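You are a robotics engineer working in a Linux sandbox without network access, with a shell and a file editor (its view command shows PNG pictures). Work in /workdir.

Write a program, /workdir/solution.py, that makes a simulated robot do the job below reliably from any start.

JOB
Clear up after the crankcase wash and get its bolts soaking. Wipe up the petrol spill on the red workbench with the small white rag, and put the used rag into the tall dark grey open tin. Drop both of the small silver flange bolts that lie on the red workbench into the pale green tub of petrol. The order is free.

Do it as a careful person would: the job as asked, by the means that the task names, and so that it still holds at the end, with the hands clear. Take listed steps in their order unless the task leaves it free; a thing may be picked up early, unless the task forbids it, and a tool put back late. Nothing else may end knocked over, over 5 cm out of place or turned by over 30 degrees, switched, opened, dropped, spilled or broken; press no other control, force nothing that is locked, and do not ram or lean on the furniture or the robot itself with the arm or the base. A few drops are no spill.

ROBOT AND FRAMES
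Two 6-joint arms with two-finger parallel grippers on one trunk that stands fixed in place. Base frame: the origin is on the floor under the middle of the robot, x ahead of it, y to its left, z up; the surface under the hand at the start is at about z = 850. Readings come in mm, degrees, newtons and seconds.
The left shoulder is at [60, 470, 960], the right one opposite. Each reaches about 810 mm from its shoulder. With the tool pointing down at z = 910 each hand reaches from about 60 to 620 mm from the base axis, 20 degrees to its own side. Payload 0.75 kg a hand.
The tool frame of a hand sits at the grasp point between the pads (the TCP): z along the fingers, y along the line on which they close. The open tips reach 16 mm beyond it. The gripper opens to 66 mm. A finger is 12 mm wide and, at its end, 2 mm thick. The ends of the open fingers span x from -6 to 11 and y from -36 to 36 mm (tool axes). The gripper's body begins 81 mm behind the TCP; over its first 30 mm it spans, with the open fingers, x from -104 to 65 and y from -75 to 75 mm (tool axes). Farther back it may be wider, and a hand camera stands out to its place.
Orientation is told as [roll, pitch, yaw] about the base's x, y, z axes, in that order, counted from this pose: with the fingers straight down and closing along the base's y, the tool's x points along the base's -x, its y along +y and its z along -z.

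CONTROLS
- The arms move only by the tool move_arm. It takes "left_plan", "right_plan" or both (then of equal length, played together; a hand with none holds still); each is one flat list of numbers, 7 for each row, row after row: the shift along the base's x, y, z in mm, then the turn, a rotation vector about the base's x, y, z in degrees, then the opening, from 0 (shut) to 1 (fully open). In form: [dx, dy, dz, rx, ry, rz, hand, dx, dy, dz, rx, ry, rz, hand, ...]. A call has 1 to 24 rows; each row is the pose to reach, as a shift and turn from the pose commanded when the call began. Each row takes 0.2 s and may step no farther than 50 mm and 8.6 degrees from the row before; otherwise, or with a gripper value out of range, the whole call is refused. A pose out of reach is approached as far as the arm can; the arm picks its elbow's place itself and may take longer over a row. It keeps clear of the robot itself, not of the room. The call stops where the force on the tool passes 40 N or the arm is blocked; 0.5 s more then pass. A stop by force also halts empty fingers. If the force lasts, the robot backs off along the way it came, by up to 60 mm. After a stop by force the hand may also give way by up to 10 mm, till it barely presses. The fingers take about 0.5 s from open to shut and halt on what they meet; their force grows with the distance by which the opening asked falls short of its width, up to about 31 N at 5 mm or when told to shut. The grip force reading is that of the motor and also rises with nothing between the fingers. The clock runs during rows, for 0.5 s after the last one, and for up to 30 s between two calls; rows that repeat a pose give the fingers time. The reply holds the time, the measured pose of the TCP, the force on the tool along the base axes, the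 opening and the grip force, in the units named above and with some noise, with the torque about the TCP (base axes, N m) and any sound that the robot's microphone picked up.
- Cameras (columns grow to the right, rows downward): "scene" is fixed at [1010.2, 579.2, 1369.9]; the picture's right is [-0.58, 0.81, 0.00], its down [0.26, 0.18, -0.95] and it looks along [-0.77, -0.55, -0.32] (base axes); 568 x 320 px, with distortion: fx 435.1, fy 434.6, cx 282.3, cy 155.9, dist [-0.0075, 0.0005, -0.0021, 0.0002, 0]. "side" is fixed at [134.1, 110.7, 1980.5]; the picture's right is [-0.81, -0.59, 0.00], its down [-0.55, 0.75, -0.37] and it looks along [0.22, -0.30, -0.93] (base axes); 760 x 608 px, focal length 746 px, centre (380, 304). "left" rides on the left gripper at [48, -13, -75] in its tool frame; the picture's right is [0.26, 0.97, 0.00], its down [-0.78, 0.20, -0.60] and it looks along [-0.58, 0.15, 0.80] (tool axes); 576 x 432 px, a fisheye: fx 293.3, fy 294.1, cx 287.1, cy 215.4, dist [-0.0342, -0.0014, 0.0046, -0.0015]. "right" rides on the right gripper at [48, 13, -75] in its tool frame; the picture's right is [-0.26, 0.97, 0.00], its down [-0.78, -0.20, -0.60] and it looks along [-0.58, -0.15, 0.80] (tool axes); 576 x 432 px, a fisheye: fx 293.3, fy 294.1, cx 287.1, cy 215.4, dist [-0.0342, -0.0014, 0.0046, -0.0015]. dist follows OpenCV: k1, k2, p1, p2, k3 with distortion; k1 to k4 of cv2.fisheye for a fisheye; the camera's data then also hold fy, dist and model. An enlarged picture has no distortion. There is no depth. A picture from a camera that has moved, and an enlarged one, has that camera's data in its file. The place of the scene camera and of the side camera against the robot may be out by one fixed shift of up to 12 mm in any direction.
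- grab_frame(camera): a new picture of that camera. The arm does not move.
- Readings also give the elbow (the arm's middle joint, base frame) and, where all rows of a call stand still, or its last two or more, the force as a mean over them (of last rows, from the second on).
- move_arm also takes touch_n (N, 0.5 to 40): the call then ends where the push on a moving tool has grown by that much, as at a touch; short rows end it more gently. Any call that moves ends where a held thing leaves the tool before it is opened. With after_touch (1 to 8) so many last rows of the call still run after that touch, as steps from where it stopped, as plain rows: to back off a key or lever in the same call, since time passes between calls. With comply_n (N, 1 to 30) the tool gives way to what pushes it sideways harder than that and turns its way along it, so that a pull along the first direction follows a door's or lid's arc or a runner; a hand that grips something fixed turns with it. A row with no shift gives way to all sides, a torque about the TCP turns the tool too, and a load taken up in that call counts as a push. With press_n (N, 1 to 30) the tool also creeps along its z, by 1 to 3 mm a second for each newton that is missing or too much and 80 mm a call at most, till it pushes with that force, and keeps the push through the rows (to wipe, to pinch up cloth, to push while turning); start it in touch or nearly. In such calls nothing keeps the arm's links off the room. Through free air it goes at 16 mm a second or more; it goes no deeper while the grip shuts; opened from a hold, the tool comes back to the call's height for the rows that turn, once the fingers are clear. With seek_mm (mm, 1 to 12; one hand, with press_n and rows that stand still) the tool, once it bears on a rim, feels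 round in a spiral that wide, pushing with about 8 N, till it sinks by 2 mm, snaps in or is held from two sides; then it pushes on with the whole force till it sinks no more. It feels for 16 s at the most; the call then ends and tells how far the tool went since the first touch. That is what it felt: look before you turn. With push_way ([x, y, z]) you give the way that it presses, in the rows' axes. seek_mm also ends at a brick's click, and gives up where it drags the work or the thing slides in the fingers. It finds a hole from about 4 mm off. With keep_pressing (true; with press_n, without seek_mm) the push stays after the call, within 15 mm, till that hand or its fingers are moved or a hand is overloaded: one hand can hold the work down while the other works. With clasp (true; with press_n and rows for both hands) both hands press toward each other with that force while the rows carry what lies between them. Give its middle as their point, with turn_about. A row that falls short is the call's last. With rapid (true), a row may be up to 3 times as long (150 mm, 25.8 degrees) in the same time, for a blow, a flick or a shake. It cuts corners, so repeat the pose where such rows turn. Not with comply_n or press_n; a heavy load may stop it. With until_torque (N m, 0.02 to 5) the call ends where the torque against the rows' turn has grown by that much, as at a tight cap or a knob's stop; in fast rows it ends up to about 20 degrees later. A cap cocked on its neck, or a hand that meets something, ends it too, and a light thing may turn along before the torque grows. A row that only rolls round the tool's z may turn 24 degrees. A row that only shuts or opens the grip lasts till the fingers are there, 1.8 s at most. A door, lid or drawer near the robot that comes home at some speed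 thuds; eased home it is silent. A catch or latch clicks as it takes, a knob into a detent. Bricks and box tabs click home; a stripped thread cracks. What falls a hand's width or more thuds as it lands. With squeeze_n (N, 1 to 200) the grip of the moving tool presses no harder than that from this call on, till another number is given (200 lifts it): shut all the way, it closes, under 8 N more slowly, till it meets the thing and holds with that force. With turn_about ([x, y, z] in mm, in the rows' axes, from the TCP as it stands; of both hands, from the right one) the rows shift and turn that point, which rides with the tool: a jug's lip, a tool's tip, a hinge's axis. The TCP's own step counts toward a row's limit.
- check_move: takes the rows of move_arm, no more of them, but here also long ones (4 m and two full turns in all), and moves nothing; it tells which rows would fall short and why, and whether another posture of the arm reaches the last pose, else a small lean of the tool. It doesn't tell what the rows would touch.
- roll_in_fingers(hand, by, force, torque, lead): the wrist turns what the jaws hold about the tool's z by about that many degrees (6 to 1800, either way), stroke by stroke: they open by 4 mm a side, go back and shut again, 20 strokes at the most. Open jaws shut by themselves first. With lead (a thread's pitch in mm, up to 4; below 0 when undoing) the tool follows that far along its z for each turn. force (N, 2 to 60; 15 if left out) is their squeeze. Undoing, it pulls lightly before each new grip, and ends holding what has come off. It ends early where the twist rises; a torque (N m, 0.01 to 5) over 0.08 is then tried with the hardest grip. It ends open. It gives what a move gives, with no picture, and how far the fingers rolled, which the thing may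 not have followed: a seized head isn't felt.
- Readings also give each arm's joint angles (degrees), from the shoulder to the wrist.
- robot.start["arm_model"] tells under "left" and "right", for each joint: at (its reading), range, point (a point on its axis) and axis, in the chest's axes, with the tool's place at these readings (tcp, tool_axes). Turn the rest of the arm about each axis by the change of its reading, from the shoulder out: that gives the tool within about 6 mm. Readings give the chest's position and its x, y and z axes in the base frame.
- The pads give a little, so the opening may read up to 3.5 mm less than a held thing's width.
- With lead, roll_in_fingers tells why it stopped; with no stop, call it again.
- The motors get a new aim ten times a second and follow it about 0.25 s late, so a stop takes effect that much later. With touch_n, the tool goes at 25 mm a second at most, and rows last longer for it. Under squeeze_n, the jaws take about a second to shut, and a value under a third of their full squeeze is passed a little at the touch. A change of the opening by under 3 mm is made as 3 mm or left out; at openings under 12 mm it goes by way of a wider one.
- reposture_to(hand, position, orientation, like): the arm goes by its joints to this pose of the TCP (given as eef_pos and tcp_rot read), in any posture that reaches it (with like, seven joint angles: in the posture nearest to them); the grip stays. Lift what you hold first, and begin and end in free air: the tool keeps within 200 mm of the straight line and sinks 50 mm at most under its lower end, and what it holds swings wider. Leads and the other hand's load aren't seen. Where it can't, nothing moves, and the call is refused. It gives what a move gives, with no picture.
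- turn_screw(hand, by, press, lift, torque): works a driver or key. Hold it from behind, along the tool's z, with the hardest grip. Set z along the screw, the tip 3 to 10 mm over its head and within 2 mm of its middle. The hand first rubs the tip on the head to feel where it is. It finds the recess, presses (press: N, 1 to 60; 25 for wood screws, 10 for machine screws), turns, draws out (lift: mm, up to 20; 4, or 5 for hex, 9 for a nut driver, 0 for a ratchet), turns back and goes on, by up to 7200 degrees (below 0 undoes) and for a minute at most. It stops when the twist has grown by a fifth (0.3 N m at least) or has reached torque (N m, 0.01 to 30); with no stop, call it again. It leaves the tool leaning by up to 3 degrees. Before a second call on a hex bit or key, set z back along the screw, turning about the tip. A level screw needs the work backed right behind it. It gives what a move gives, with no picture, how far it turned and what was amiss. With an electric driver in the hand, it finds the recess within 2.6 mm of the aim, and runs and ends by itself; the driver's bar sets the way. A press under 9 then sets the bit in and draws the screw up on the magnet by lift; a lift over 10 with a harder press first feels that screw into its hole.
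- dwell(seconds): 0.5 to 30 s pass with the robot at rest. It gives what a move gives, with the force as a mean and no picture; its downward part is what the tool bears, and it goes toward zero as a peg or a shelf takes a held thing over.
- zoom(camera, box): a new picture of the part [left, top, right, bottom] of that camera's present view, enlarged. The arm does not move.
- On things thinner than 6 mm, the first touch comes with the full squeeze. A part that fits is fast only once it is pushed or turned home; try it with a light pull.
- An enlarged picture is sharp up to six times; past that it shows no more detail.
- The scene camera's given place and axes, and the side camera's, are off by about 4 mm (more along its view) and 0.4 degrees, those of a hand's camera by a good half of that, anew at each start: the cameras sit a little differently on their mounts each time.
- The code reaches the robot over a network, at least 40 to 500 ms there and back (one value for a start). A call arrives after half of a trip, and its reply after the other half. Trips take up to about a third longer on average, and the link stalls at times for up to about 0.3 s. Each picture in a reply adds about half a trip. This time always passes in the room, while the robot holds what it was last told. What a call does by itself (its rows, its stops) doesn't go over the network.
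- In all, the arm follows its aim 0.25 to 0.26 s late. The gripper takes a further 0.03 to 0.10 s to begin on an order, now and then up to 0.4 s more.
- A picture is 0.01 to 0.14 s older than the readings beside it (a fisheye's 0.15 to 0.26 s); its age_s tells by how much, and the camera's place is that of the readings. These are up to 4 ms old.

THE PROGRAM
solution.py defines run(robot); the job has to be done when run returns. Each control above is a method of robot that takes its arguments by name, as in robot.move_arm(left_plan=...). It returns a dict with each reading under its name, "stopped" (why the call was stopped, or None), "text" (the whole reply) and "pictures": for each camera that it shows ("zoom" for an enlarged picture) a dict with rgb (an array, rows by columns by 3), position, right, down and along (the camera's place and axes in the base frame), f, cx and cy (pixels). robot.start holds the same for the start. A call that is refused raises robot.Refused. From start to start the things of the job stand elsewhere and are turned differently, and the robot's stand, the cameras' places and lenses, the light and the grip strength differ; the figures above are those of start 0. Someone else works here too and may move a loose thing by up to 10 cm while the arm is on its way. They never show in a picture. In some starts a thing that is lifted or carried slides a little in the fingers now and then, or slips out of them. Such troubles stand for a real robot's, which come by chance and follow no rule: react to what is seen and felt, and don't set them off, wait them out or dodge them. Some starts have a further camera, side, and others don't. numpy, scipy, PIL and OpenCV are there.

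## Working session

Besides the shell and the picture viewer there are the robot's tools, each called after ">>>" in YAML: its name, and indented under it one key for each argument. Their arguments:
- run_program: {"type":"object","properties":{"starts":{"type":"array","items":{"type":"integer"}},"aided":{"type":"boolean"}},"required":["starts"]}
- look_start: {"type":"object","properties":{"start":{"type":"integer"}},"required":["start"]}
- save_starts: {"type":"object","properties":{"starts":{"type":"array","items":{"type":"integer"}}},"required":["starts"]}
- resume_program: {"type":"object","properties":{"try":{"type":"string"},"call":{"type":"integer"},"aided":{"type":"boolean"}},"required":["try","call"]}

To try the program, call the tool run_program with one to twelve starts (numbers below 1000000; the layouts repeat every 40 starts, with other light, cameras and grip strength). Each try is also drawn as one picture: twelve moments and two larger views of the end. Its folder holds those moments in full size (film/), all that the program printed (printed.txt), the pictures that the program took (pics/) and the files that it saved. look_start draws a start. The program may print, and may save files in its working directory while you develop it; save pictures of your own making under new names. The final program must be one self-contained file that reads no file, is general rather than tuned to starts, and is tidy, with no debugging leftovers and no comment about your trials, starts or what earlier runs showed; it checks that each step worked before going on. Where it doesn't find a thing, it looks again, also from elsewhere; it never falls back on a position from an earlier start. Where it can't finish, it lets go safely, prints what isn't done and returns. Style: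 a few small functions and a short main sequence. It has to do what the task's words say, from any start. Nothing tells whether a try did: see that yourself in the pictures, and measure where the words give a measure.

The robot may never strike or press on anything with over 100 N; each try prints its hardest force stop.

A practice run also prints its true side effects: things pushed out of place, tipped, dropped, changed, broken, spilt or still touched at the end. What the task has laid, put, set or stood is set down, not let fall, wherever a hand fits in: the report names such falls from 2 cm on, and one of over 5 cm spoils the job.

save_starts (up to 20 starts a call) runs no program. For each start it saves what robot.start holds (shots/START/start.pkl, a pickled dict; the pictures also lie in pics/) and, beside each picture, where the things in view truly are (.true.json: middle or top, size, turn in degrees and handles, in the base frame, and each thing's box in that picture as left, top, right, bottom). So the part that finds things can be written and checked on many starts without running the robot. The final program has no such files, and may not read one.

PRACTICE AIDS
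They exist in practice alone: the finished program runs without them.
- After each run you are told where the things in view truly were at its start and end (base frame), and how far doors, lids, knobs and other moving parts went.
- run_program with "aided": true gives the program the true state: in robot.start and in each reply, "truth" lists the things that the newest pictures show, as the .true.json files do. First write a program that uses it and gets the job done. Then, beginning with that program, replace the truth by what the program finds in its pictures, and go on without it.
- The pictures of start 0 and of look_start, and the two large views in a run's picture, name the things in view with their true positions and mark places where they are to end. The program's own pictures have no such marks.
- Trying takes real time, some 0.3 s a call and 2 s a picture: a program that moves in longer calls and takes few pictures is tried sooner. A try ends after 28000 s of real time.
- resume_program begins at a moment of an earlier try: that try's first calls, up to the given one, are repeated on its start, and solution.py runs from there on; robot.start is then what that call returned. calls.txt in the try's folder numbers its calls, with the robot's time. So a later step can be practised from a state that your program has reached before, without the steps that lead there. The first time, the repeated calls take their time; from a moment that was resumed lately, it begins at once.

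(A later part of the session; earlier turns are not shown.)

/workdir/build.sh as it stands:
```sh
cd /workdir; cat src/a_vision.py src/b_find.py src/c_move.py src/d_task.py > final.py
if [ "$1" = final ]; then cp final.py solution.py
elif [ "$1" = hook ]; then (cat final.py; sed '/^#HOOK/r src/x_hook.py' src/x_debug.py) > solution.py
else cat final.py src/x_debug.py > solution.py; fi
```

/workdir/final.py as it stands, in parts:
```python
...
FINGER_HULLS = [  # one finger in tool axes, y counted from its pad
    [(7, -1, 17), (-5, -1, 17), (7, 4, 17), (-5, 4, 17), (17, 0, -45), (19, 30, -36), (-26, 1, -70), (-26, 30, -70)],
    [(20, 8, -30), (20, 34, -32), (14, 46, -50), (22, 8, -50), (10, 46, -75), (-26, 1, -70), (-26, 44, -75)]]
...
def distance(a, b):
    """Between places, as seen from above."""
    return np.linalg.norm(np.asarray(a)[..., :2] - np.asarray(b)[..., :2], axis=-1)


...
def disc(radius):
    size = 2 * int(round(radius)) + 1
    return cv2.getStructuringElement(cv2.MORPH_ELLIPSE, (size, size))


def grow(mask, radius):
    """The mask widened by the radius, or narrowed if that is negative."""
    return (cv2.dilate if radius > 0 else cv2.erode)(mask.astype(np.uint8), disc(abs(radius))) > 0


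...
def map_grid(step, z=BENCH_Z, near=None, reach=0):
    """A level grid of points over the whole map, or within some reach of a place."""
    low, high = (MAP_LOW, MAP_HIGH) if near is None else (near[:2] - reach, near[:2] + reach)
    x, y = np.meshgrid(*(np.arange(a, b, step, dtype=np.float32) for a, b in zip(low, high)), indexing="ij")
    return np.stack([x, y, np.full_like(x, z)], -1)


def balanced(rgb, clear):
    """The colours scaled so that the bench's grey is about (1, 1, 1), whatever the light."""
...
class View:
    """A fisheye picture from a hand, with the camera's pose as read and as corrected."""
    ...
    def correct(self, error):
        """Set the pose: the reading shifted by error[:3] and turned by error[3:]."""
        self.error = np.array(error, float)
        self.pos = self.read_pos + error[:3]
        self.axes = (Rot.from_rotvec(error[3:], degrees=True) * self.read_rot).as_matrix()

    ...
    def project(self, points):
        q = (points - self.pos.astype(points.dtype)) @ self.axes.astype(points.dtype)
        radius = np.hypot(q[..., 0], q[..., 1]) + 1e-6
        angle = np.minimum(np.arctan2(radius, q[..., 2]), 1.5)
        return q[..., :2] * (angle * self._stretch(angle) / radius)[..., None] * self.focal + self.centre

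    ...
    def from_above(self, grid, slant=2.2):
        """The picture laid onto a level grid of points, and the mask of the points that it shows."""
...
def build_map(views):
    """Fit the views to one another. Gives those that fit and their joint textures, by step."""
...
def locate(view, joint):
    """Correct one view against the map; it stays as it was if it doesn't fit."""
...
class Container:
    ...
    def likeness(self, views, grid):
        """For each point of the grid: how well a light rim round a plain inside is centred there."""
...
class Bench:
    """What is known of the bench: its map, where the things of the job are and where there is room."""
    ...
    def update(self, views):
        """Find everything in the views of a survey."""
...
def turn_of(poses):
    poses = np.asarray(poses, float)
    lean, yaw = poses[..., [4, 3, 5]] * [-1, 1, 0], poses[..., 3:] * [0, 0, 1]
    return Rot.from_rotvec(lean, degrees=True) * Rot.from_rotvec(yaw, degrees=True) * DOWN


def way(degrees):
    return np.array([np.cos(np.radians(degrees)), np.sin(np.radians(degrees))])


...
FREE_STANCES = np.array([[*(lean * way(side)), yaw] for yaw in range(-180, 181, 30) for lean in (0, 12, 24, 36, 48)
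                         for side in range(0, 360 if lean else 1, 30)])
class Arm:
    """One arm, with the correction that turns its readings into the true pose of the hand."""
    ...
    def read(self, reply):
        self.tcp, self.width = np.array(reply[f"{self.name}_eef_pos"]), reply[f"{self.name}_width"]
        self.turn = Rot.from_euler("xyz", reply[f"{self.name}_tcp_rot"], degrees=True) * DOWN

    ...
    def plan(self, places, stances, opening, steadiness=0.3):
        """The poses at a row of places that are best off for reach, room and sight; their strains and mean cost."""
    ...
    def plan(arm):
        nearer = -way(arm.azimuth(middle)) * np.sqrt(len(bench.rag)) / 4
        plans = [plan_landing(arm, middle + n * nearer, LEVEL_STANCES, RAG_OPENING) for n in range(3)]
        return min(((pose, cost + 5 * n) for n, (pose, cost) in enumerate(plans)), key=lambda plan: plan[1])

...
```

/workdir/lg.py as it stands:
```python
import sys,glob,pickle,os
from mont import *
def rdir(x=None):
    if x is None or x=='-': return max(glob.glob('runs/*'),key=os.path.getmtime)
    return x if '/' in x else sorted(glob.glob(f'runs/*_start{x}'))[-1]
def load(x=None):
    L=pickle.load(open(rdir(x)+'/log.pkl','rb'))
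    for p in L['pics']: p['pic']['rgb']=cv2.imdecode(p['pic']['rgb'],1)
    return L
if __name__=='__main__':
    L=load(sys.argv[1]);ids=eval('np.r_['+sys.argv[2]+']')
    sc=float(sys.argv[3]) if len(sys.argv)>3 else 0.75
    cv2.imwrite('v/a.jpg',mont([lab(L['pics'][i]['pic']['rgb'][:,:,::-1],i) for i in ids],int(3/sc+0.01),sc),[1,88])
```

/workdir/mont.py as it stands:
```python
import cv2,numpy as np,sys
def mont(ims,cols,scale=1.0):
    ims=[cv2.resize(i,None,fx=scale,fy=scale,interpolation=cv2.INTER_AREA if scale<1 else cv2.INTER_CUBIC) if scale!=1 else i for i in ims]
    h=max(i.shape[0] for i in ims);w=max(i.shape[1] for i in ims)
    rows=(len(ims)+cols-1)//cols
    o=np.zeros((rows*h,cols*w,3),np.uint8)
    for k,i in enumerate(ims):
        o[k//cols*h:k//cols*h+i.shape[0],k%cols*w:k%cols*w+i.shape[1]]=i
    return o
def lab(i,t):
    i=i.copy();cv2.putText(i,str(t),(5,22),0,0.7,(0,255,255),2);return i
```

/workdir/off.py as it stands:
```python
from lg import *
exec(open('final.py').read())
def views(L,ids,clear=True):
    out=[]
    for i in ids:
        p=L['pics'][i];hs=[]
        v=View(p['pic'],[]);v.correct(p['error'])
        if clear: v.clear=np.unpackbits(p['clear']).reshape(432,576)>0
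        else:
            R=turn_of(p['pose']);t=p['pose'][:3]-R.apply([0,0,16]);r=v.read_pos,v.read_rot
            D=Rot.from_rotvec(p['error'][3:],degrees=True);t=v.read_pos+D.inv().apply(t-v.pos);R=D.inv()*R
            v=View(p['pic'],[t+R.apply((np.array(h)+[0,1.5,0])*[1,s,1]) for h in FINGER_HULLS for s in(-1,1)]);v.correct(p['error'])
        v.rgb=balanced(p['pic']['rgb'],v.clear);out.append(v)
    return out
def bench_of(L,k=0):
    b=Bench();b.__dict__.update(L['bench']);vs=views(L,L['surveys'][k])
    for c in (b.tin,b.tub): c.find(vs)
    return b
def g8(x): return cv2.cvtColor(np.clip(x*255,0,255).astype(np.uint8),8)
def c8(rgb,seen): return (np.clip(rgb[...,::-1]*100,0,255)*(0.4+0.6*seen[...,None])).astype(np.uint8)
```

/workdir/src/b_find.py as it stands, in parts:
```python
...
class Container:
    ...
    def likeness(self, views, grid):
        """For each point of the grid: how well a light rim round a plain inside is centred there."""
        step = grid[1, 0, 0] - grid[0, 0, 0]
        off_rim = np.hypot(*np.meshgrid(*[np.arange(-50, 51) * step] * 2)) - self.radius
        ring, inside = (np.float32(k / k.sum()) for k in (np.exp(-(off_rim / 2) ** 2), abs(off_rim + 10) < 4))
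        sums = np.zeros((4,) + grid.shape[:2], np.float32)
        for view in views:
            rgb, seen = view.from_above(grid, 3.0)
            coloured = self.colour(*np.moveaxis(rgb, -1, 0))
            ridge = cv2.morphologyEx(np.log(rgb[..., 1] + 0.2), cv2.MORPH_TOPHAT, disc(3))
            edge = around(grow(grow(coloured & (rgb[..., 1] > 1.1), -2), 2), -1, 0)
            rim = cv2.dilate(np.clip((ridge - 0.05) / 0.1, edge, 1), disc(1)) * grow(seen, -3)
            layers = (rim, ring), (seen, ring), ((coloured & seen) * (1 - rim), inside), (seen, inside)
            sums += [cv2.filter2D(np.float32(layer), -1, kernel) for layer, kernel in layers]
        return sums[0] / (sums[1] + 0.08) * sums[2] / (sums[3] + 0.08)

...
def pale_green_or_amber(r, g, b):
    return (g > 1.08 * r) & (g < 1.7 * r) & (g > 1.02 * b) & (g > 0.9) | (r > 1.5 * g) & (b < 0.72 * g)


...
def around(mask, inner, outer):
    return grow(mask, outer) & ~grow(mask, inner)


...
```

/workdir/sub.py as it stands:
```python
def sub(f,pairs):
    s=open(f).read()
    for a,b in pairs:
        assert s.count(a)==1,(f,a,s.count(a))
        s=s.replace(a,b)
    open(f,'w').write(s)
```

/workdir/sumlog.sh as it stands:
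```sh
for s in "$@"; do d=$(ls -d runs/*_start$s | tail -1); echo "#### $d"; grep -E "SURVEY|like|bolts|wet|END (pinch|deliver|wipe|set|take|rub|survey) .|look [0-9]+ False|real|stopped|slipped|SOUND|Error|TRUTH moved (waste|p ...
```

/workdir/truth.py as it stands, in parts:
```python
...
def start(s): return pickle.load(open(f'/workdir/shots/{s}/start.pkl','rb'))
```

>>> run_program:
  starts: [28]
  aided: true

```text
start 28: the program ran to its end; ended at 520 s after 289 calls; force stops 0; side effects: none; picture: runs/018_start28/film.png
truly, at the start (base frame, mm): white rag middle [690.0, 231.0, 850.0], its own corners [[751.0, 187.0, 851.0], [727.0, 268.0, 850.0], [648.0, 265.0, 850.0], [629.0, 209.0, 850.0]], 100% lying open; waste petrol tin middle [498.0, -97.0, 925.0], turned -111.0 degrees; short flange bolt middle [365.0, 255.0, 857.0], turned -162.0 degrees; pale green tub middle [412.0, 429.0, 893.0], turned -111.0 degrees; medium flange bolt middle [411.0, 126.0, 856.0], turned -142.0 degrees; degreaser spray trigger middle [620.0, 473.0, 1075.0], turned to -0.0 degrees (shut 0.0, open 20.0)
truly, at the end (base frame, mm): white rag middle [496.0, -95.0, 859.0], its own corners [[478.0, -132.0, 854.0], [498.0, -89.0, 854.0], [509.0, -55.0, 854.0], [468.0, -73.0, 854.0]], 45% lying open; waste petrol tin middle [498.0, -97.0, 925.0], turned -111.0 degrees; short flange bolt middle [398.0, 447.0, 858.0], turned -135.0 degrees; pale green tub middle [412.0, 429.0, 893.0], turned -111.0 degrees; medium flange bolt middle [410.0, 441.0, 858.0], turned -133.0 degrees; degreaser spray trigger middle [620.0, 473.0, 1075.0], turned to -0.0 degrees (shut 0.0, open 20.0); degreaser spray middle [620.0, 510.0, 985.0], turned 90.0 degrees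; chrome collar middle [610.0, 370.0, 860.0], turned 90.0 degrees; measuring jug middle [630.0, 660.0, 922.0], turned -70.0 degrees
truly, parts that move: degreaser spray trigger turns from 0 (shut) to 20 (open) degrees: -0 at the start, -0 to -0 on the way, -0 at the end; air valve turns from 0 (shut) to 90 (open) degrees: 0 at the start, 0 to 0 on the way, 0 at the end
Looking again: the tin is out of this arm's reach.
Looking again: the tin or the tub was not seen.
All done.
```

```bash
cd /workdir && bash sumlog.sh 28; grep -E "look" runs/018_start28/log.txt | cut -c1-60 | head -14; cat > replay.py <<'EOF'
"""Offline views from a run's pics folder (final build)."""
import json,glob,os,sys
from mont import *
exec(open('final.py').read())
def mount(hand):
    s=1 if hand=='right' else -1
    M=np.array([[-0.26*s,0.97,0],[-0.78,-0.2*s,-0.6],[-0.58,-0.15*s,0.8]]).T
    return np.array([48,13*s,-75.]),Rot.from_matrix(M)
def pics(d):
    out=[]
    for f in sorted(glob.glob(d+'/pics/*.json')):
        n,hand=os.path.basename(f)[:-5].split('_')
        if int(n)==0: continue
        out.append((int(n),hand,f))
    return sorted(out)
def tool(p,hand):
    pos,M=mount(hand);R=Rot.from_matrix(np.array([p[k] for k in('right','down','along')]).T)*M.inv()
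    return np.array(p['position'])-R.apply(pos),R
def view(item,width=66):
    n,hand,f=item;p=json.load(open(f));p['rgb']=cv2.imread(f[:-4]+'png')[:,:,::-1].copy()
    tcp,R=tool(p,hand)
    v=View(p,[tcp+R.apply((np.array(h)+[0,width/2,0])*[1,s,1]) for h in FINGER_HULLS for s in(-1,1)]);v.n=n;v.raw=p['rgb'];v.tcp=tcp;v.hand=hand
    return v
def split(d):
    """surveys (lists of 12 items) and the other looks, in order"""
    P=pics(d);z=[tool(json.load(open(f)),h)[0][2] for n,h,f in P];out=[];i=0
    while i<len(P):
        if [h for n,h,f in P[i:i+12]]==['right']*6+['left']*6 and min(z[i:i+12])>1060: out.append(P[i:i+12]);i+=12
        else: out.append([P[i]]);i+=1
    return out
def g8(x): return cv2.cvtColor(np.clip(x*255,0,255).astype(np.uint8),8)
def c8(rgb,seen): return (np.clip(rgb[...,::-1]*100,0,255)*(0.4+0.6*seen[...,None])).astype(np.uint8)
EOF
cat > t26.py <<'EOF'
from replay import *
import pickle
d=sys.argv[1];b=Bench();E={}
for g in split(d):
    vs=[view(i) for i in g]
    if not b.joint: good,b.joint=build_map(vs)
    else:
        for v in vs:
            v.correct(E['last'+v.hand]);locate(v,b.joint);E['last'+v.hand]=v.error
        good=[v for v in vs if v.fitted]
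    for v in vs: E[v.n]=v.error,v in good;E['last'+v.hand]=v.error
    if len(g)>1:
        b.update(good)
        print('S',g[0][0],len(good),[(c.centre,round(float(c.likeness(good,map_grid(1.5,c.top)).max()),2)) for c in(b.tin,b.tub)],'rag',None if b.rag is None else (b.rag.mean(0).round(),len(b.rag)*4),[(x[0].round(),round(float(x[2]),2)) for x in b.bolts],flush=True)
    else: print('  ',g[0][:2],vs[0].fitted,vs[0].tcp.round(),end=';')
pickle.dump((E,b.joint,b.others,b.spill,b.front),open(d+'/replay.pkl','wb'))
EOF
timeout 570 python3 t26.py runs/017_start28
```

```text
#### runs/018_start28
 like tin 0.79; like tub 0.4; bolts [([362.6,251.3],-162,0.53),([409.1,123.1],-144,0.5)]; SURVEY tin [495.5 -98.5] tub [407. 423.5] rag ([688,225],8340) spill ([485,201],6584) front 288.0; bolts [([363.2,251.5],-161,0.55)]; bolts [([363.8,251.6],-162,0.55)]; like tub 0.44; bolts [([409.0,123.5],-141,0.51),([461.7,161.7],120,0.38)]; bolts [([409.0,124.0],-141,0.51),([453.4,174.3],103,0.43)]; like tub 0.43; wet 0 1.0 ;== END deliver the tin is out of this arm's reach; like tin 0.78; like tub 0.32; bolts []; SURVEY tin [495.5 -98.5] tub [407. 423.5] rag ([346,15],2116) spill ([485,201],6584) front 288.0; like tin 0.54; like tin 0.8; like tub 0.2; bolts []; SURVEY tin [495.5 -98.5] tub None rag None spill ([485,201],6584) front 288.0;== END survey the tin or the tub was not seen; like tin 0.81; like tub 0.3; bolts []; SURVEY tin [495.5 -98.5] tub [407. 423.5] rag None spill ([485,201],6584) front 288.0;real 961 cpu 86;
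   look 0 False [0.0, 0.0, 0.0, 0.0, 0.0, 0.0] true [293.1, 
   look 1 False [0.0, 0.0, 0.0, 0.0, 0.0, 0.0] true [279.5, 
   look 2 False [0.0, 0.0, 0.0, 0.0, 0.0, 0.0] true [392.4, 
   look 3 False [0.0, 0.0, 0.0, 0.0, 0.0, 0.0] true [349.4, 
   look 4 False [0.0, 0.0, 0.0, 0.0, 0.0, 0.0] true [370.5, 
   look 5 False [0.0, 0.0, 0.0, 0.0, 0.0, 0.0] true [349.4, 
   look 6 False [0.0, 0.0, 0.0, 0.0, 0.0, 0.0] true [288.2, 
   look 7 False [0.0, 0.0, 0.0, 0.0, 0.0, 0.0] true [281.5, 
   look 8 False [0.0, 0.0, 0.0, 0.0, 0.0, 0.0] true [391.6, 
   look 9 False [0.0, 0.0, 0.0, 0.0, 0.0, 0.0] true [350.7, 
   look 10 False [0.0, 0.0, 0.0, 0.0, 0.0, 0.0] true [371.3,
   look 11 False [0.0, 0.0, 0.0, 0.0, 0.0, 0.0] true [349.7,
   look 12 True [-0.2, -1.9, 2.8, -0.5, 2.2, 1.6] true [359.
   look 13 True [-0.0, -1.5, 2.5, -0.4, 2.1, 2.0] true [361.
S 6 12 [(array([495.5, -98.5]), 0.79), (array([407. , 423.5]), 0.4)] rag (array([689., 225.]), 8372) [(array([363., 251.]), 0.53), (array([409., 123.]), 0.49)]
   (63, 'left') True [364. 252. 950.];   (67, 'left') True [365. 253. 902.];   (77, 'left') True [ 412.  425. 1003.];   (86, 'left') True [413. 126. 951.];   (90, 'left') True [410. 125. 906.];   (99, 'left') True [411. 422. 995.];S 107 12 [(array([ 495.5, -100. ]), 0.61), (None, 0.18)] rag None []
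   (161, 'left') True [ 408.  429. 1000.];S 172 12 [(array([495.5, -98.5]), 0.78), (array([407. , 423.5]), 0.38)] rag (array([688., 225.]), 9908) []
   (223, 'left') True [677. 231. 964.];   (226, 'left') True [684. 226. 913.];   (235, 'left') True [456. 136. 943.];   (246, 'left') True [534. 155. 936.];   (258, 'left') True [376. 116. 991.];   (262, 'left') True [362.  10. 938.];S 271 12 [(array([495.5, -98.5]), 0.79), (array([407. , 423.5]), 0.35)] rag (array([361.,  14.]), 1376) [(array([333.,  24.]), 0.32)]
   (321, 'right') True [358.  15. 964.];   (324, 'right') True [362.  20. 917.];S 330 12 [(array([ 495.5, -100. ]), 0.78), (array([407. , 423.5]), 0.3)] rag (array([362.,  14.]), 1420) [(array([333.,  19.]), 0.3)]
   (379, 'right') True [361.  14. 967.];   (382, 'right') True [362.  19. 917.];S 388 12 [(array([495.5, -98.5]), 0.79), (array([407. , 423.5]), 0.34)] rag (array([359.,  15.]), 1296) []
   (436, 'right') True [358.  17. 962.];   (438, 'right') True [360.  21. 920.];S 445 12 [(array([ 495.5, -100. ]), 0.78), (None, 0.25)] rag (array([360.,  14.]), 1416) [(array([333.,  24.]), 0.31)]
S 495 12 [(array([ 495.5, -100. ]), 0.79), (array([407., 425.]), 0.4)] rag (array([362.,  14.]), 1392) []
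   (539, 'right') True [359.  12. 965.];   (542, 'right') True [362.  16. 917.];S 549 12 [(array([495.5, -98.5]), 0.79), (None, 0.27)] rag (array([359.,  16.]), 1264) []
S 597 12 [(array([ 495.5, -100. ]), 0.79), (array([407. , 423.5]), 0.29)] rag (array([361.,  14.]), 1344) []
   (645, 'right') True [356.  13. 965.];   (648, 'right') True [361.  21. 916.];S 654 12 [(array([ 495.5, -100. ]), 0.78), (array([407., 425.]), 0.36)] rag (array([362.,  14.]), 1400) [(array([333.,  19.]), 0.3)]
   (699, 'right') True [357.  11. 962.];   (702, 'right') True [361.  20. 918.];S 708 12 [(array([495.5, -98.5]), 0.79), (None, 0.14)] rag (array([358.,  16.]), 1312) []
S 755 12 [(array([495.5, -98.5]), 0.79), (array([407. , 423.5]), 0.4)] rag (array([361.,  14.]), 1368) []
   (803, 'right') True [356.  13. 963.];   (806, 'right') True [362.  20. 920.];S 812 12 [(array([ 495.5, -100. ]), 0.78), (array([407., 425.]), 0.39)] rag (array([361.,  14.]), 1376) []
   (858, 'right') True [359.  12. 964.];   (861, 'right') True [360.  22. 921.];S 867 12 [(array([495.5, -98.5]), 0.79), (array([407. , 423.5]), 0.41)] rag (array([359.,  15.]), 1332) []
   (912, 'right') True [352.  12. 965.];   (915, 'right') True [358.  21. 917.];S 922 12 [(array([495.5, -98.5]), 0.81), (array([407. , 423.5]), 0.33)] rag (array([362.,  13.]), 1228) [(array([333.,  24.]), 0.3)]
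```

```bash
cd /workdir && cat > t27.py <<'EOF'
from replay import *
import pickle
d='runs/017_start28';E,joint,others,spill,front=pickle.load(open(d+'/replay.pkl','rb'))
G={g[0][0]:g for g in split(d)}
its=G[708][6:]+G[321]+G[324]
vs=[view(i) for i in its]
for v in vs: v.correct(E[v.n][0])
ims=[lab(v.raw[:,:,::-1].copy(),v.n) for v in vs]
cv2.imwrite('v/a.jpg',mont(ims,4,0.75),[1,88])
for v in vs[:6]:
    c=np.array([407,423.5]);pts=np.array([[*(c+r*way(a)),z] for r,z in((0,880),(42,920)) for a in range(0,360,90)][3:])
    px=v.project(pts).astype(int)
    print(v.n,[np.round(v.rgb[y,x],2).tolist() if 0<=x<576 and 0<=y<432 else None for x,y in px], 'scale',np.round((v.raw[200,200]+2)/v.rgb[200,200]))
EOF
python3 t27.py | sed 's/0000[0-9]*//g; s/9999[0-9]*//g'
```

```text
732 [[1.52, 0.75, 0.56], [1.74, 2.2, 2.02], [2.01, 2.21, 2.2], [1.58, 1.88, 1.75], [2.18, 2.21, 2.2]] scale [116. 116. 117.]
735 [[0.63, 0.62, 0.61], [0.37, 0.34, 0.34], [1.98, 2.13, 2.13], [1.58, 1.8, 1.74], [0.54, 0.50, 0.5]] scale [120. 120. 121.]
738 [[1.67, 2.00, 1.85], [1.8, 2.25, 2.24], [2.04, 2.25, 2.25], [1.59, 1.90, 1.75], [1.78, 2.16, 1.98]] scale [114. 114. 114.]
741 [None, [0.01, 0.01, 0.01], None, None, [1.7, 2.04, 1.8]] scale [111. 111. 112.]
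745 [[2.24, 2.24, 2.23], [1.72, 2.25, 2.01], [1.94, 2.25, 2.24], [2.23, 2.25, 2.24], [2.19, 2.25, 2.24]] scale [114. 114. 115.]
749 [[1.48, 0.75, 0.58], [1.66, 2.22, 1.97], [1.85, 2.25, 2.13], [2.27, 2.26, 2.25], [1.97, 2.26, 2.25]] scale [113. 113. 114.]
```

View /workdir/v/a.jpg

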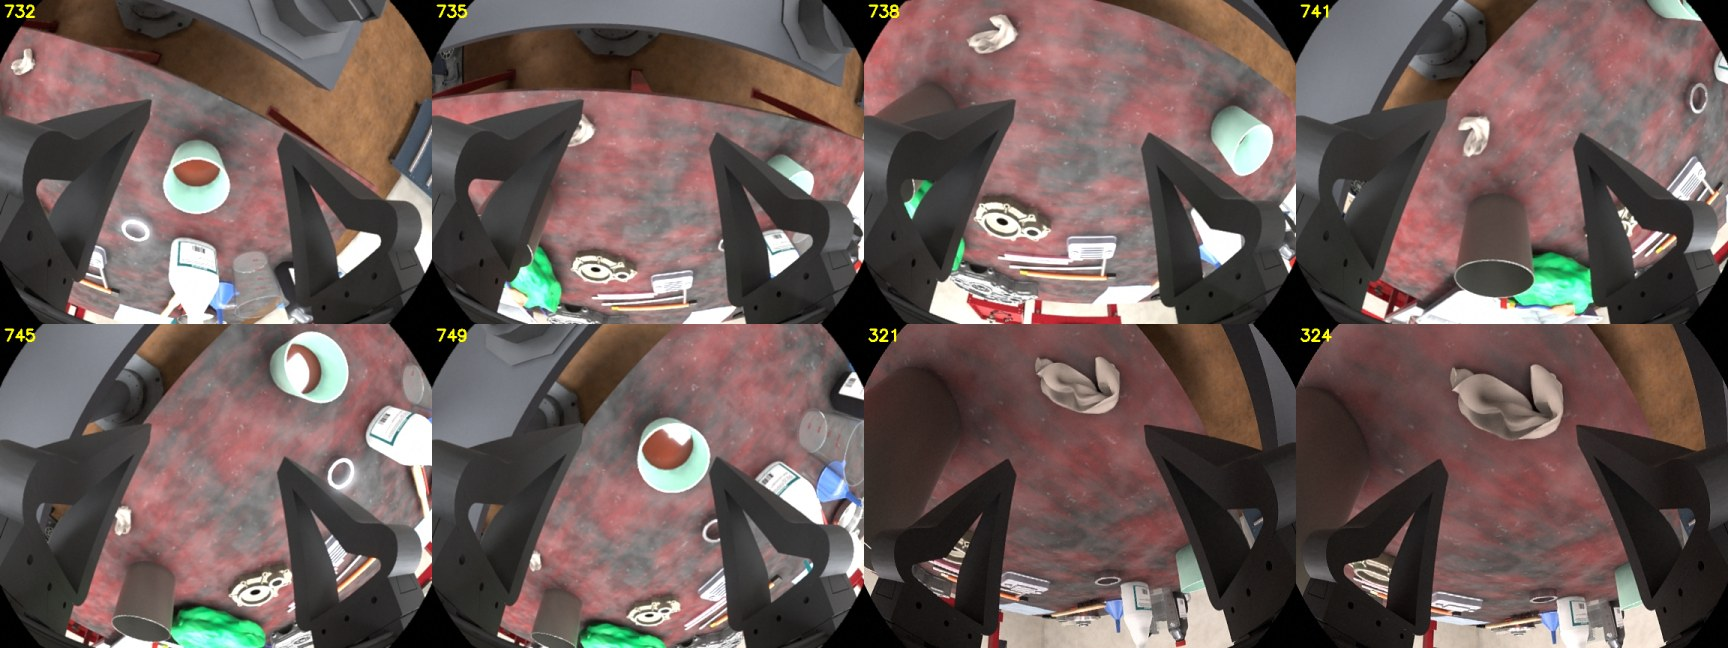

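```bash
cd /workdir && cat > t28.py <<'EOF'
import glob,cv2,numpy as np,os
def level(f):
    rgb=cv2.imread(f)[:,:,::-1].astype(np.float32)
    r,g,b=cv2.GaussianBlur(rgb,(0,0),2).reshape(-1,3).T+2
    red=(r>1.25*g)&(r<2.6*g)&(abs(b-g)<0.17*g)&(g>25)
    return (np.median(g[red]),np.median(b[red]/g[red])) if red.sum()>500 else (0,1)
rows=[]
for d in sorted(glob.glob('runs/01[1-7]_*')):
    for h in('left','right'):
        fs=sorted(glob.glob(d+f'/pics/*_{h}.png'))[1:14]
        L=np.array([level(f) for f in fs]);rows.append((np.median(L[:,0]),L[:,0].min(),L[:,0].max(),np.median(L[:,1]),d[5:],h))
rows.sort()
for r in rows[:5]+rows[-12:]: print('%.0f (%.0f-%.0f) %.2f %s %s'%r)
print(np.percentile([r[0] for r in rows],[5,25,50,75,95]),np.percentile([r[3] for r in rows],[0,5,50,95,100]))
EOF
python3 t28.py
```

```text
62 (52-69) 0.90 014_start161 left
65 (59-68) 0.96 013_start139 left
66 (60-71) 0.86 011_start9 right
68 (60-80) 0.93 017_start21 left
70 (56-79) 0.99 011_start18 left
94 (72-104) 0.97 012_start17 left
94 (76-101) 0.89 016_start513203 right
94 (85-101) 0.96 016_start123451 right
95 (89-102) 0.97 011_start17 left
98 (78-100) 0.96 016_start880005 right
99 (85-104) 0.97 013_start121 right
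99 (89-105) 0.93 013_start84 right
101 (85-110) 0.93 016_start250012 right
101 (86-114) 1.02 013_start125 right
101 (92-111) 0.99 017_start24 right
101 (90-116) 0.99 017_start20 right
110 (91-115) 1.00 017_start28 left
[73.1587429  78.34042549 82.48816299 87.79642868 98.72723846] [0.85513067 0.90392253 0.96441045 1.01167382 1.03294539]
```

```bash
cd /workdir && cat > t29.py <<'EOF'
from replay import *
ims=[]
for s in (23,25,26,20):
    G=split(f'runs/017_start{s}');one=[g[0] for g in G[1:] if len(g)==1][:6]
    for k in (1,2,4,5):
        v=view(one[k]);p=json.load(open(one[k][2]));tcp,R=tool(p,v.hand);back=R.apply([0,0,-1]);x=R.apply([1,0,0])
        print(s,v.n,v.hand,tcp.round(),'pitch',round(np.degrees(np.arcsin(x[2]))),'roll',round(np.degrees(np.arcsin(R.apply([0,1,0])[2]))),'yaw',round(np.degrees(np.arctan2(x[1],x[0]))))
        ims.append(lab(cv2.resize(v.raw[40:260,180:400,::-1],None,fx=1.5,fy=1.5,interpolation=cv2.INTER_CUBIC),f'{s}:{v.n}'))
cv2.imwrite('v/a.jpg',mont(ims,4,0.85),[1,88])
EOF
python3 t29.py
```

```text
23 69 left [291. -29. 905.] pitch 31 roll 0 yaw -11
23 81 left [362. 155. 985.] pitch 1 roll 1 yaw 145
23 95 left [279.  39. 899.] pitch 25 roll 6 yaw 52
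23 105 left [365. 159. 995.] pitch 0 roll -1 yaw 145
25 69 right [ 354. -175.  903.] pitch 3 roll -1 yaw -138
25 79 right [ 432.   45. 1002.] pitch -34 roll 0 yaw -119
25 95 right [ 298. -188.  911.] pitch 0 roll -1 yaw 144
25 106 right [427.  42. 982.] pitch -32 roll 0 yaw -118
26 71 right [ 309. -161.  904.] pitch -1 roll -1 yaw -166
26 81 right [ 310.   55. 1000.] pitch -25 roll -2 yaw -118
26 93 right [ 277. -129.  905.] pitch -1 roll 0 yaw 160
26 103 right [308.  53. 999.] pitch -25 roll -1 yaw -118
20 69 left [335. 364. 902.] pitch 1 roll -1 yaw -123
20 79 left [457. 282. 996.] pitch 0 roll -1 yaw 150
20 91 left [394.  46. 900.] pitch -15 roll 0 yaw 82
20 101 left [453. 288. 994.] pitch 0 roll 0 yaw 150
```

View /workdir/v/a.jpg

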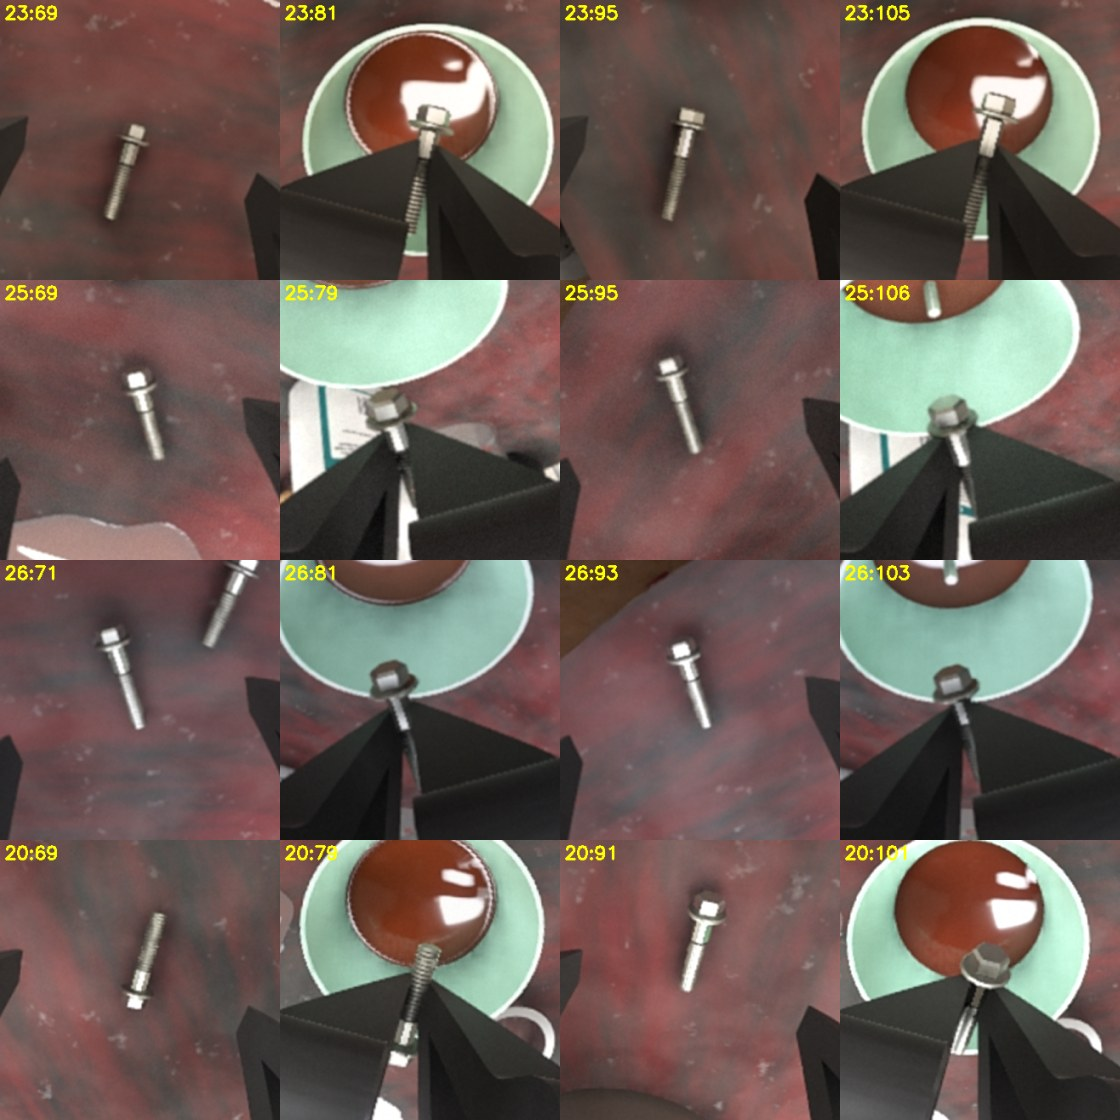

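```bash
cd /workdir && cat > t30.py <<'EOF'
from off import *
import pickle
class R: start=pickle.load(open(sorted(glob.glob('shots/*/start.pkl'))[0],'rb'))
b=Bench();b.tin.centre=np.array([450.,-300])
for name,c in (('right',(433,58)),('right',(310,57)),('right',(338,88)),('right',(402,60)),('right',(450,50)),('left',(374,162)),('left',(450,50)),('left',(433,-73))):
    b.tub.centre=np.array(c,float);a=Arm(R,b,name);print(name,c)
    for pitch in (-30,0,30):
        axis=np.array([np.cos(np.radians(pitch)),0,np.sin(np.radians(pitch))])
        tilt=np.degrees(np.arcsin(turn_of(np.c_[np.zeros((len(FREE_STANCES),3)),FREE_STANCES]).apply(axis)[:,2]))
        o=''
        for lim in (7,13,19,90):
            st=FREE_STANCES[abs(tilt)<lim]
            poses, strains, cost = a.plan([[*c, z] for z in (979,925,915)], st, 20)
            o+=f' | {lim}: {np.round(poses[1,3:]).astype(int).tolist()} {np.round(strains).astype(int).tolist()}'
        print('  ',pitch,o)
EOF
python3 t30.py
```

```text
right (433, 58)
   -30  | 7: [-12, -21, 60] [1, 10, 17] | 13: [-12, -21, 60] [1, 10, 17] | 19: [-12, -21, 60] [1, 10, 17] | 90: [-12, -21, 60] [1, 10, 17]
   0  | 7: [-12, -21, -30] [1, 20, 29] | 13: [-12, -21, -60] [2, 17, 26] | 19: [-12, -21, -60] [1, 17, 26] | 90: [-12, -21, 60] [1, 10, 17]
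   30  | 7: [0, -36, -90] [4, 10, 18] | 13: [0, -36, -90] [4, 10, 18] | 19: [0, -36, -90] [4, 10, 18] | 90: [-12, -21, 60] [1, 10, 17]
right (310, 57)
   -30  | 7: [-12, -21, 60] [0, 6, 14] | 13: [-12, -21, 60] [0, 6, 14] | 19: [-6, -10, 60] [0, 5, 10] | 90: [-6, -10, 60] [0, 5, 10]
   0  | 7: [-6, -10, 180] [0, 9, 15] | 13: [-6, -10, 60] [6, 5, 10] | 19: [-6, -10, 60] [6, 5, 10] | 90: [-6, -10, 60] [0, 5, 10]
   30  | 7: [12, -21, -60] [4, 5, 11] | 13: [12, -21, -60] [4, 5, 11] | 19: [12, -21, -60] [4, 5, 9] | 90: [-6, -10, 60] [0, 5, 10]
right (338, 88)
   -30  | 7: [-12, -21, 60] [3, 7, 15] | 13: [-12, -21, 60] [3, 7, 15] | 19: [-12, -21, 60] [3, 7, 15] | 90: [-12, -21, 60] [3, 7, 15]
   0  | 7: [-12, -21, 150] [3, 17, 27] | 13: [-12, -21, 180] [3, 15, 24] | 19: [-12, -21, 180] [3, 15, 24] | 90: [-12, -21, 60] [3, 7, 15]
   30  | 7: [18, -31, -60] [0, 11, 20] | 13: [0, -24, -60] [0, 11, 20] | 19: [0, -24, -60] [0, 11, 20] | 90: [-12, -21, 60] [3, 7, 15]
right (402, 60)
   -30  | 7: [-12, -21, 60] [4, 8, 16] | 13: [-12, -21, 60] [4, 8, 16] | 19: [-12, -21, 60] [4, 8, 16] | 90: [-12, -21, 60] [4, 8, 16]
   0  | 7: [-12, -21, -30] [4, 18, 27] | 13: [-12, -21, -60] [4, 16, 25] | 19: [-12, -21, -60] [4, 16, 25] | 90: [-12, -21, 60] [4, 8, 16]
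   30  | 7: [0, -36, -90] [2, 8, 16] | 13: [0, -36, -90] [2, 8, 16] | 19: [0, -36, -90] [2, 8, 16] | 90: [-12, -21, 60] [4, 8, 16]
right (450, 50)
   -30  | 7: [-12, -21, 60] [1, 12, 18] | 13: [-12, -21, 60] [1, 12, 18] | 19: [-12, -21, 60] [1, 12, 18] | 90: [-12, -21, 60] [1, 12, 18]
   0  | 7: [-12, -21, -30] [1, 23, 29] | 13: [-12, -21, -60] [2, 20, 27] | 19: [-12, -21, -60] [1, 20, 27] | 90: [-12, -21, 60] [1, 12, 18]
   30  | 7: [0, -36, -90] [0, 10, 19] | 13: [0, -36, -90] [1, 10, 19] | 19: [0, -36, -90] [1, 10, 19] | 90: [-12, -21, 60] [1, 12, 18]
left (374, 162)
   -30  | 7: [-21, 12, -30] [0, 6, 14] | 13: [-21, 12, -30] [0, 6, 14] | 19: [-10, 6, -30] [0, 3, 8] | 90: [0, 0, -30] [0, 1, 5]
   0  | 7: [0, 0, -30] [0, 1, 5] | 13: [0, 0, -30] [0, 1, 5] | 19: [0, 0, -30] [0, 1, 5] | 90: [0, 0, -30] [0, 1, 5]
   30  | 7: [0, -24, -90] [0, 3, 10] | 13: [0, -24, -90] [0, 3, 10] | 19: [10, -6, -30] [0, 2, 5] | 90: [0, 0, -30] [0, 1, 5]
left (450, 50)
   -30  | 7: [-12, 21, -60] [0, 6, 14] | 13: [-12, 21, -60] [0, 6, 14] | 19: [-6, 10, -60] [3, 4, 9] | 90: [-6, 10, -60] [3, 4, 9]
   0  | 7: [-6, 10, 0] [3, 8, 15] | 13: [-6, 10, -60] [3, 4, 9] | 19: [-6, 10, -60] [3, 4, 9] | 90: [-6, 10, -60] [3, 4, 9]
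   30  | 7: [0, 24, 90] [1, 3, 10] | 13: [0, 24, 90] [1, 3, 10] | 19: [0, 12, 90] [0, 4, 8] | 90: [-6, 10, -60] [3, 4, 9]
left (433, -73)
   -30  | 7: [-18, 31, -60] [2, 13, 22] | 13: [-18, 31, -60] [2, 13, 22] | 19: [-18, 31, -60] [2, 13, 22] | 90: [0, 36, 90] [1, 11, 19]
   0  | 7: [-18, 31, 30] [2, 26, 36] | 13: [-18, 31, 30] [2, 26, 36] | 19: [-18, 31, 60] [2, 24, 33] | 90: [0, 36, 90] [1, 11, 19]
   30  | 7: [0, 36, 90] [0, 11, 19] | 13: [0, 36, 90] [1, 11, 19] | 19: [0, 36, 90] [1, 11, 19] | 90: [0, 36, 90] [1, 11, 19]
```

```bash
cd /workdir && cat > t31.py <<'EOF'
"""tub scores under over-exposure: true / best false, survey and close looks"""
from off import *
import re
from multiprocessing import Pool
def exposed(L,ids,level):
    out=[]
    for v,i in zip(views(L,ids),ids):
        raw=L['pics'][i]['pic']['rgb']
        if level:
            cur=(raw[...,1]+2.)[v.clear].mean()/v.rgb[...,1][v.clear].mean()
            p=dict(L['pics'][i]['pic']);p['rgb']=np.clip(raw*max(level/cur,1),0,255).astype(np.uint8)
            w=View(p,[]);w.correct(v.error);w.clear=v.clear;w.rgb=balanced(p['rgb'],v.clear);v=w
        out.append(v)
    return out
def one(d):
    L=load(d);txt=open(d+'/log.txt').read()
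    c=np.array(re.findall(r'-?\d+\.\d*',re.search(r'find tub True \[(.*?)\]',txt).group(1)),float)
    close=[i for i,p in enumerate(L['pics']) if p['load']=='bolt' and distance(p['pose'],c)<20][:2]
    b=Bench();o=d[5:].ljust(16);g=map_grid(1.5,b.tub.top);res=[]
    for level in (0,115,135):
        s=b.tub.likeness(exposed(L,L['surveys'][0],level),g);near=distance(g,c)<6
        t,f=s[near].max(),s[distance(g,c)>30].max();err=distance(g[np.unravel_index((s*(distance(g,c)<30)).argmax(),s.shape)],c)
        gg=map_grid(1.5,b.tub.top,c,105);cl=[]
        for v in exposed(L,close,level):
            s=b.tub.likeness([v],gg)*(distance(gg,c)<25);cl.append((s.max(),distance(gg[np.unravel_index(s.argmax(),s.shape)],c)))
        res.append((t,f,err,min(x[0] for x in cl),max(x[1] for x in cl)))
    return d,res
if __name__=='__main__':
    D=sorted(glob.glob('runs/016_*'))+['runs/018_start28','runs/011_start17','runs/011_start1','runs/011_start10']
    with Pool(2) as p: R=p.map(one,D)
    A=np.array([r for d,r in R])
    for k,level in enumerate((0,115,135)):
        a=A[:,k];print(level,'true min/med %.2f %.2f'%(a[:,0].min(),np.median(a[:,0])),'false max %.2f'%a[:,1].max(),'err %.1f'%a[:,2].max(),'close min/med %.2f %.2f'%(a[:,3].min(),np.median(a[:,3])),'err %.1f'%a[:,4].max())
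    print([(d[9:],np.round(r[0],2).tolist()) for d,r in R if '28' in d[-2:]])
EOF
time python3 t31.py
```

```text
multiprocessing.pool.RemoteTraceback: 
"""
Traceback (most recent call last):
  File "/workdir/t31.py", line 26, in one
    res.append((t,f,err,min(x[0] for x in cl),max(x[1] for x in cl)))
                        ~~~^^^^^^^^^^^^^^^^^^
ValueError: min() iterable argument is empty
"""

The above exception was the direct cause of the following exception:

Traceback (most recent call last):
  File "/workdir/t31.py", line 30, in <module>
    with Pool(2) as p: R=p.map(one,D)
                         ~~~~~^^^^^^^
ValueError: min() iterable argument is empty

real	0m36.009s
user	1m6.059s
sys	0m2.013s
```

```bash
cd /workdir && sed -i "s/min(x\[0\] for x in cl),max(x\[1\] for x in cl)/min([x[0] for x in cl]+[1]),max([x[1] for x in cl]+[0])/" t31.py && time python3 t31.py
```

```text
0 true min/med 0.38 0.64 false max 0.11 err 1.5 close min/med 0.28 0.50 err 9.6
115 true min/med 0.06 0.13 false max 0.09 err 4.5 close min/med 0.03 0.14 err 24.8
135 true min/med 0.01 0.02 false max 0.14 err 29.9 close min/med 0.00 0.06 err 25.0
[('start28', [0.4, 0.08, 0.0, 0.43, 1.5])]
real	0m36.772s
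user	1m9.741s
sys	0m1.764s
```

```bash
cd /workdir && cat > t32.py <<'EOF'
from t31 import *
def panel(b,v,c):
    g=map_grid(1.5,b.tub.top,c,90);rgb,seen=v.from_above(g,3.0)
    coloured=b.tub.colour(*np.moveaxis(rgb,-1,0))
    out=[]
    ridge=cv2.morphologyEx(np.log(rgb[...,:2].min(-1)+0.2),cv2.MORPH_TOPHAT,disc(3))
    edge=around(grow(grow(coloured&(rgb[...,1]>1.1),-2),2),-1,0)
    m=np.dstack([coloured*120,np.clip((ridge-0.05)/0.1,0,1)*255*seen,edge*255*seen]).astype(np.uint8)
    return np.vstack([c8(rgb*1.1,seen),m])
rows=[]
for d,level in (('runs/018_start28',0),('runs/016_start90007',135),('runs/016_start654336',0)):
    L=load(d);txt=open(d+'/log.txt').read();b=Bench()
    c=np.array(re.findall(r'-?\d+\.\d*',re.search(r'find tub True \[(.*?)\]',txt).group(1)),float)
    close=[i for i,p in enumerate(L['pics']) if p['load']=='bolt' and distance(p['pose'],c)<20][:2]
    ids=sorted(L['surveys'][0],key=lambda i:-views(L,[i])[0].from_above(map_grid(1.5,935,c,50),3)[1].mean())[:5]+close
    rows.append(np.hstack([panel(b,v,c) for v in exposed(L,ids,level)]))
cv2.imwrite('v/a.jpg',cv2.resize(np.vstack(rows),None,fx=1.5,fy=1.5),[1,88])
EOF
python3 - <<'EOF'
from sub import sub
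sub('/workdir/src/b_find.py',[
('''    return (g > 1.08 * r) & (g < 1.7 * r) & (g > 1.02 * b) & (g > 0.9) | (r > 1.5 * g) & (b < 0.72 * g)
''','''    """Also the white among it, where the light is too strong for the camera."""
    plain = (g > 1.05 * r) & (g < 1.7 * r) & (g > 0.98 * b) & (g > 0.9) | (r > 1.5 * g) & (b < 0.8 * g)
    return plain | grow(grow(grow(plain, -1), 1), 20) & (g > 1.7) & (r < 1.1 * g)
'''),
('np.log(rgb[..., 1] + 0.2), cv2.MORPH_TOPHAT','np.log(rgb[..., :2].min(-1) + 0.2), cv2.MORPH_TOPHAT')])
EOF
bash build.sh; python3 t32.py; python3 t31.py
```

```text
0 true min/med 0.50 0.73 false max 0.30 err 3.4 close min/med 0.44 0.55 err 7.5
115 true min/med 0.45 0.60 false max 0.33 err 3.4 close min/med 0.44 0.53 err 7.5
135 true min/med 0.23 0.33 false max 0.30 err 3.4 close min/med 0.27 0.49 err 7.5
[('start28', [0.79, 0.23, 2.12, 0.57, 2.12])]
```

View /workdir/v/a.jpg

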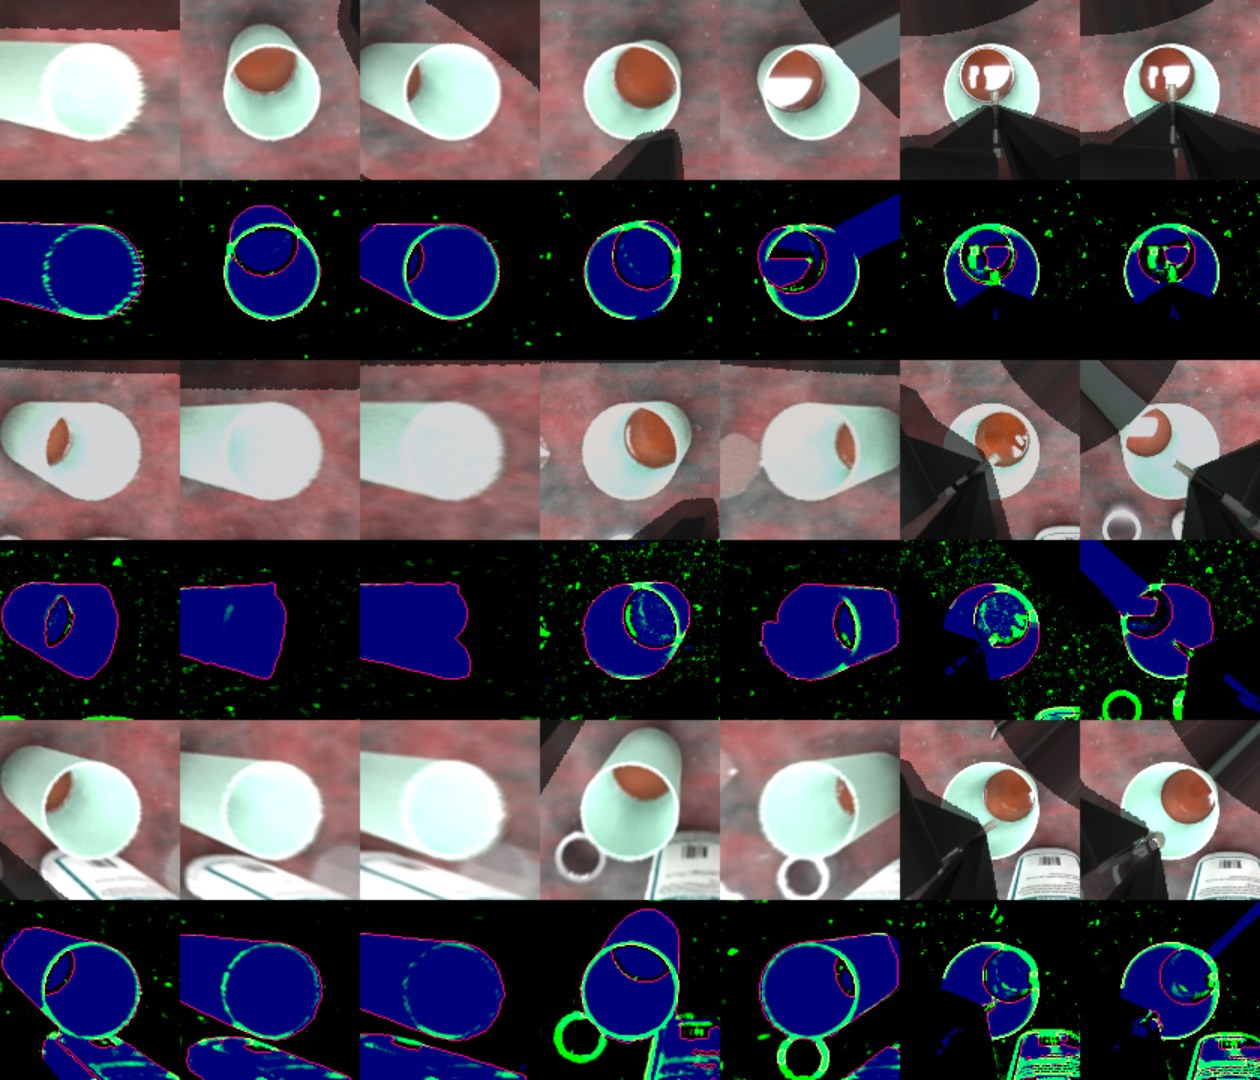

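```bash
cd /workdir && python3 - <<'EOF'
from sub import sub
sub('/workdir/src/b_find.py',[
('(b < 0.8 * g)','(b < 0.86 * g)'),
('grow(grow(grow(plain, -1), 1), 20)','grow(grow(plain, -5), 30)')])
EOF
bash build.sh; time python3 t31.py; sed 's/b\.tub/b.tin/g; s/find tub True/find tin True/; s/=="bolt"/=="rag"/; s/=='"'bolt'"'/=='"'rag'"'/' t31.py > t33.py; python3 t33.py
```

```text
0 true min/med 0.50 0.73 false max 0.49 err 3.4 close min/med 0.48 0.56 err 7.5
115 true min/med 0.43 0.59 false max 0.43 err 3.4 close min/med 0.16 0.50 err 9.6
135 true min/med 0.18 0.24 false max 0.29 err 3.4 close min/med 0.06 0.36 err 9.6
[('start28', [0.8, 0.15, 2.12, 0.61, 2.12])]
0 true min/med 0.67 0.79 false max 0.31 err 1.5 close min/med 0.32 0.45 err 4.2
115 true min/med 0.65 0.79 false max 0.31 err 1.5 close min/med 0.32 0.44 err 4.2
135 true min/med 0.64 0.79 false max 0.31 err 1.5 close min/med 0.32 0.44 err 4.2
[('start28', [0.84, 0.22, 0.0, 0.55, 1.5])]
real	0m51.312s
user	1m30.410s
sys	0m2.107s
```

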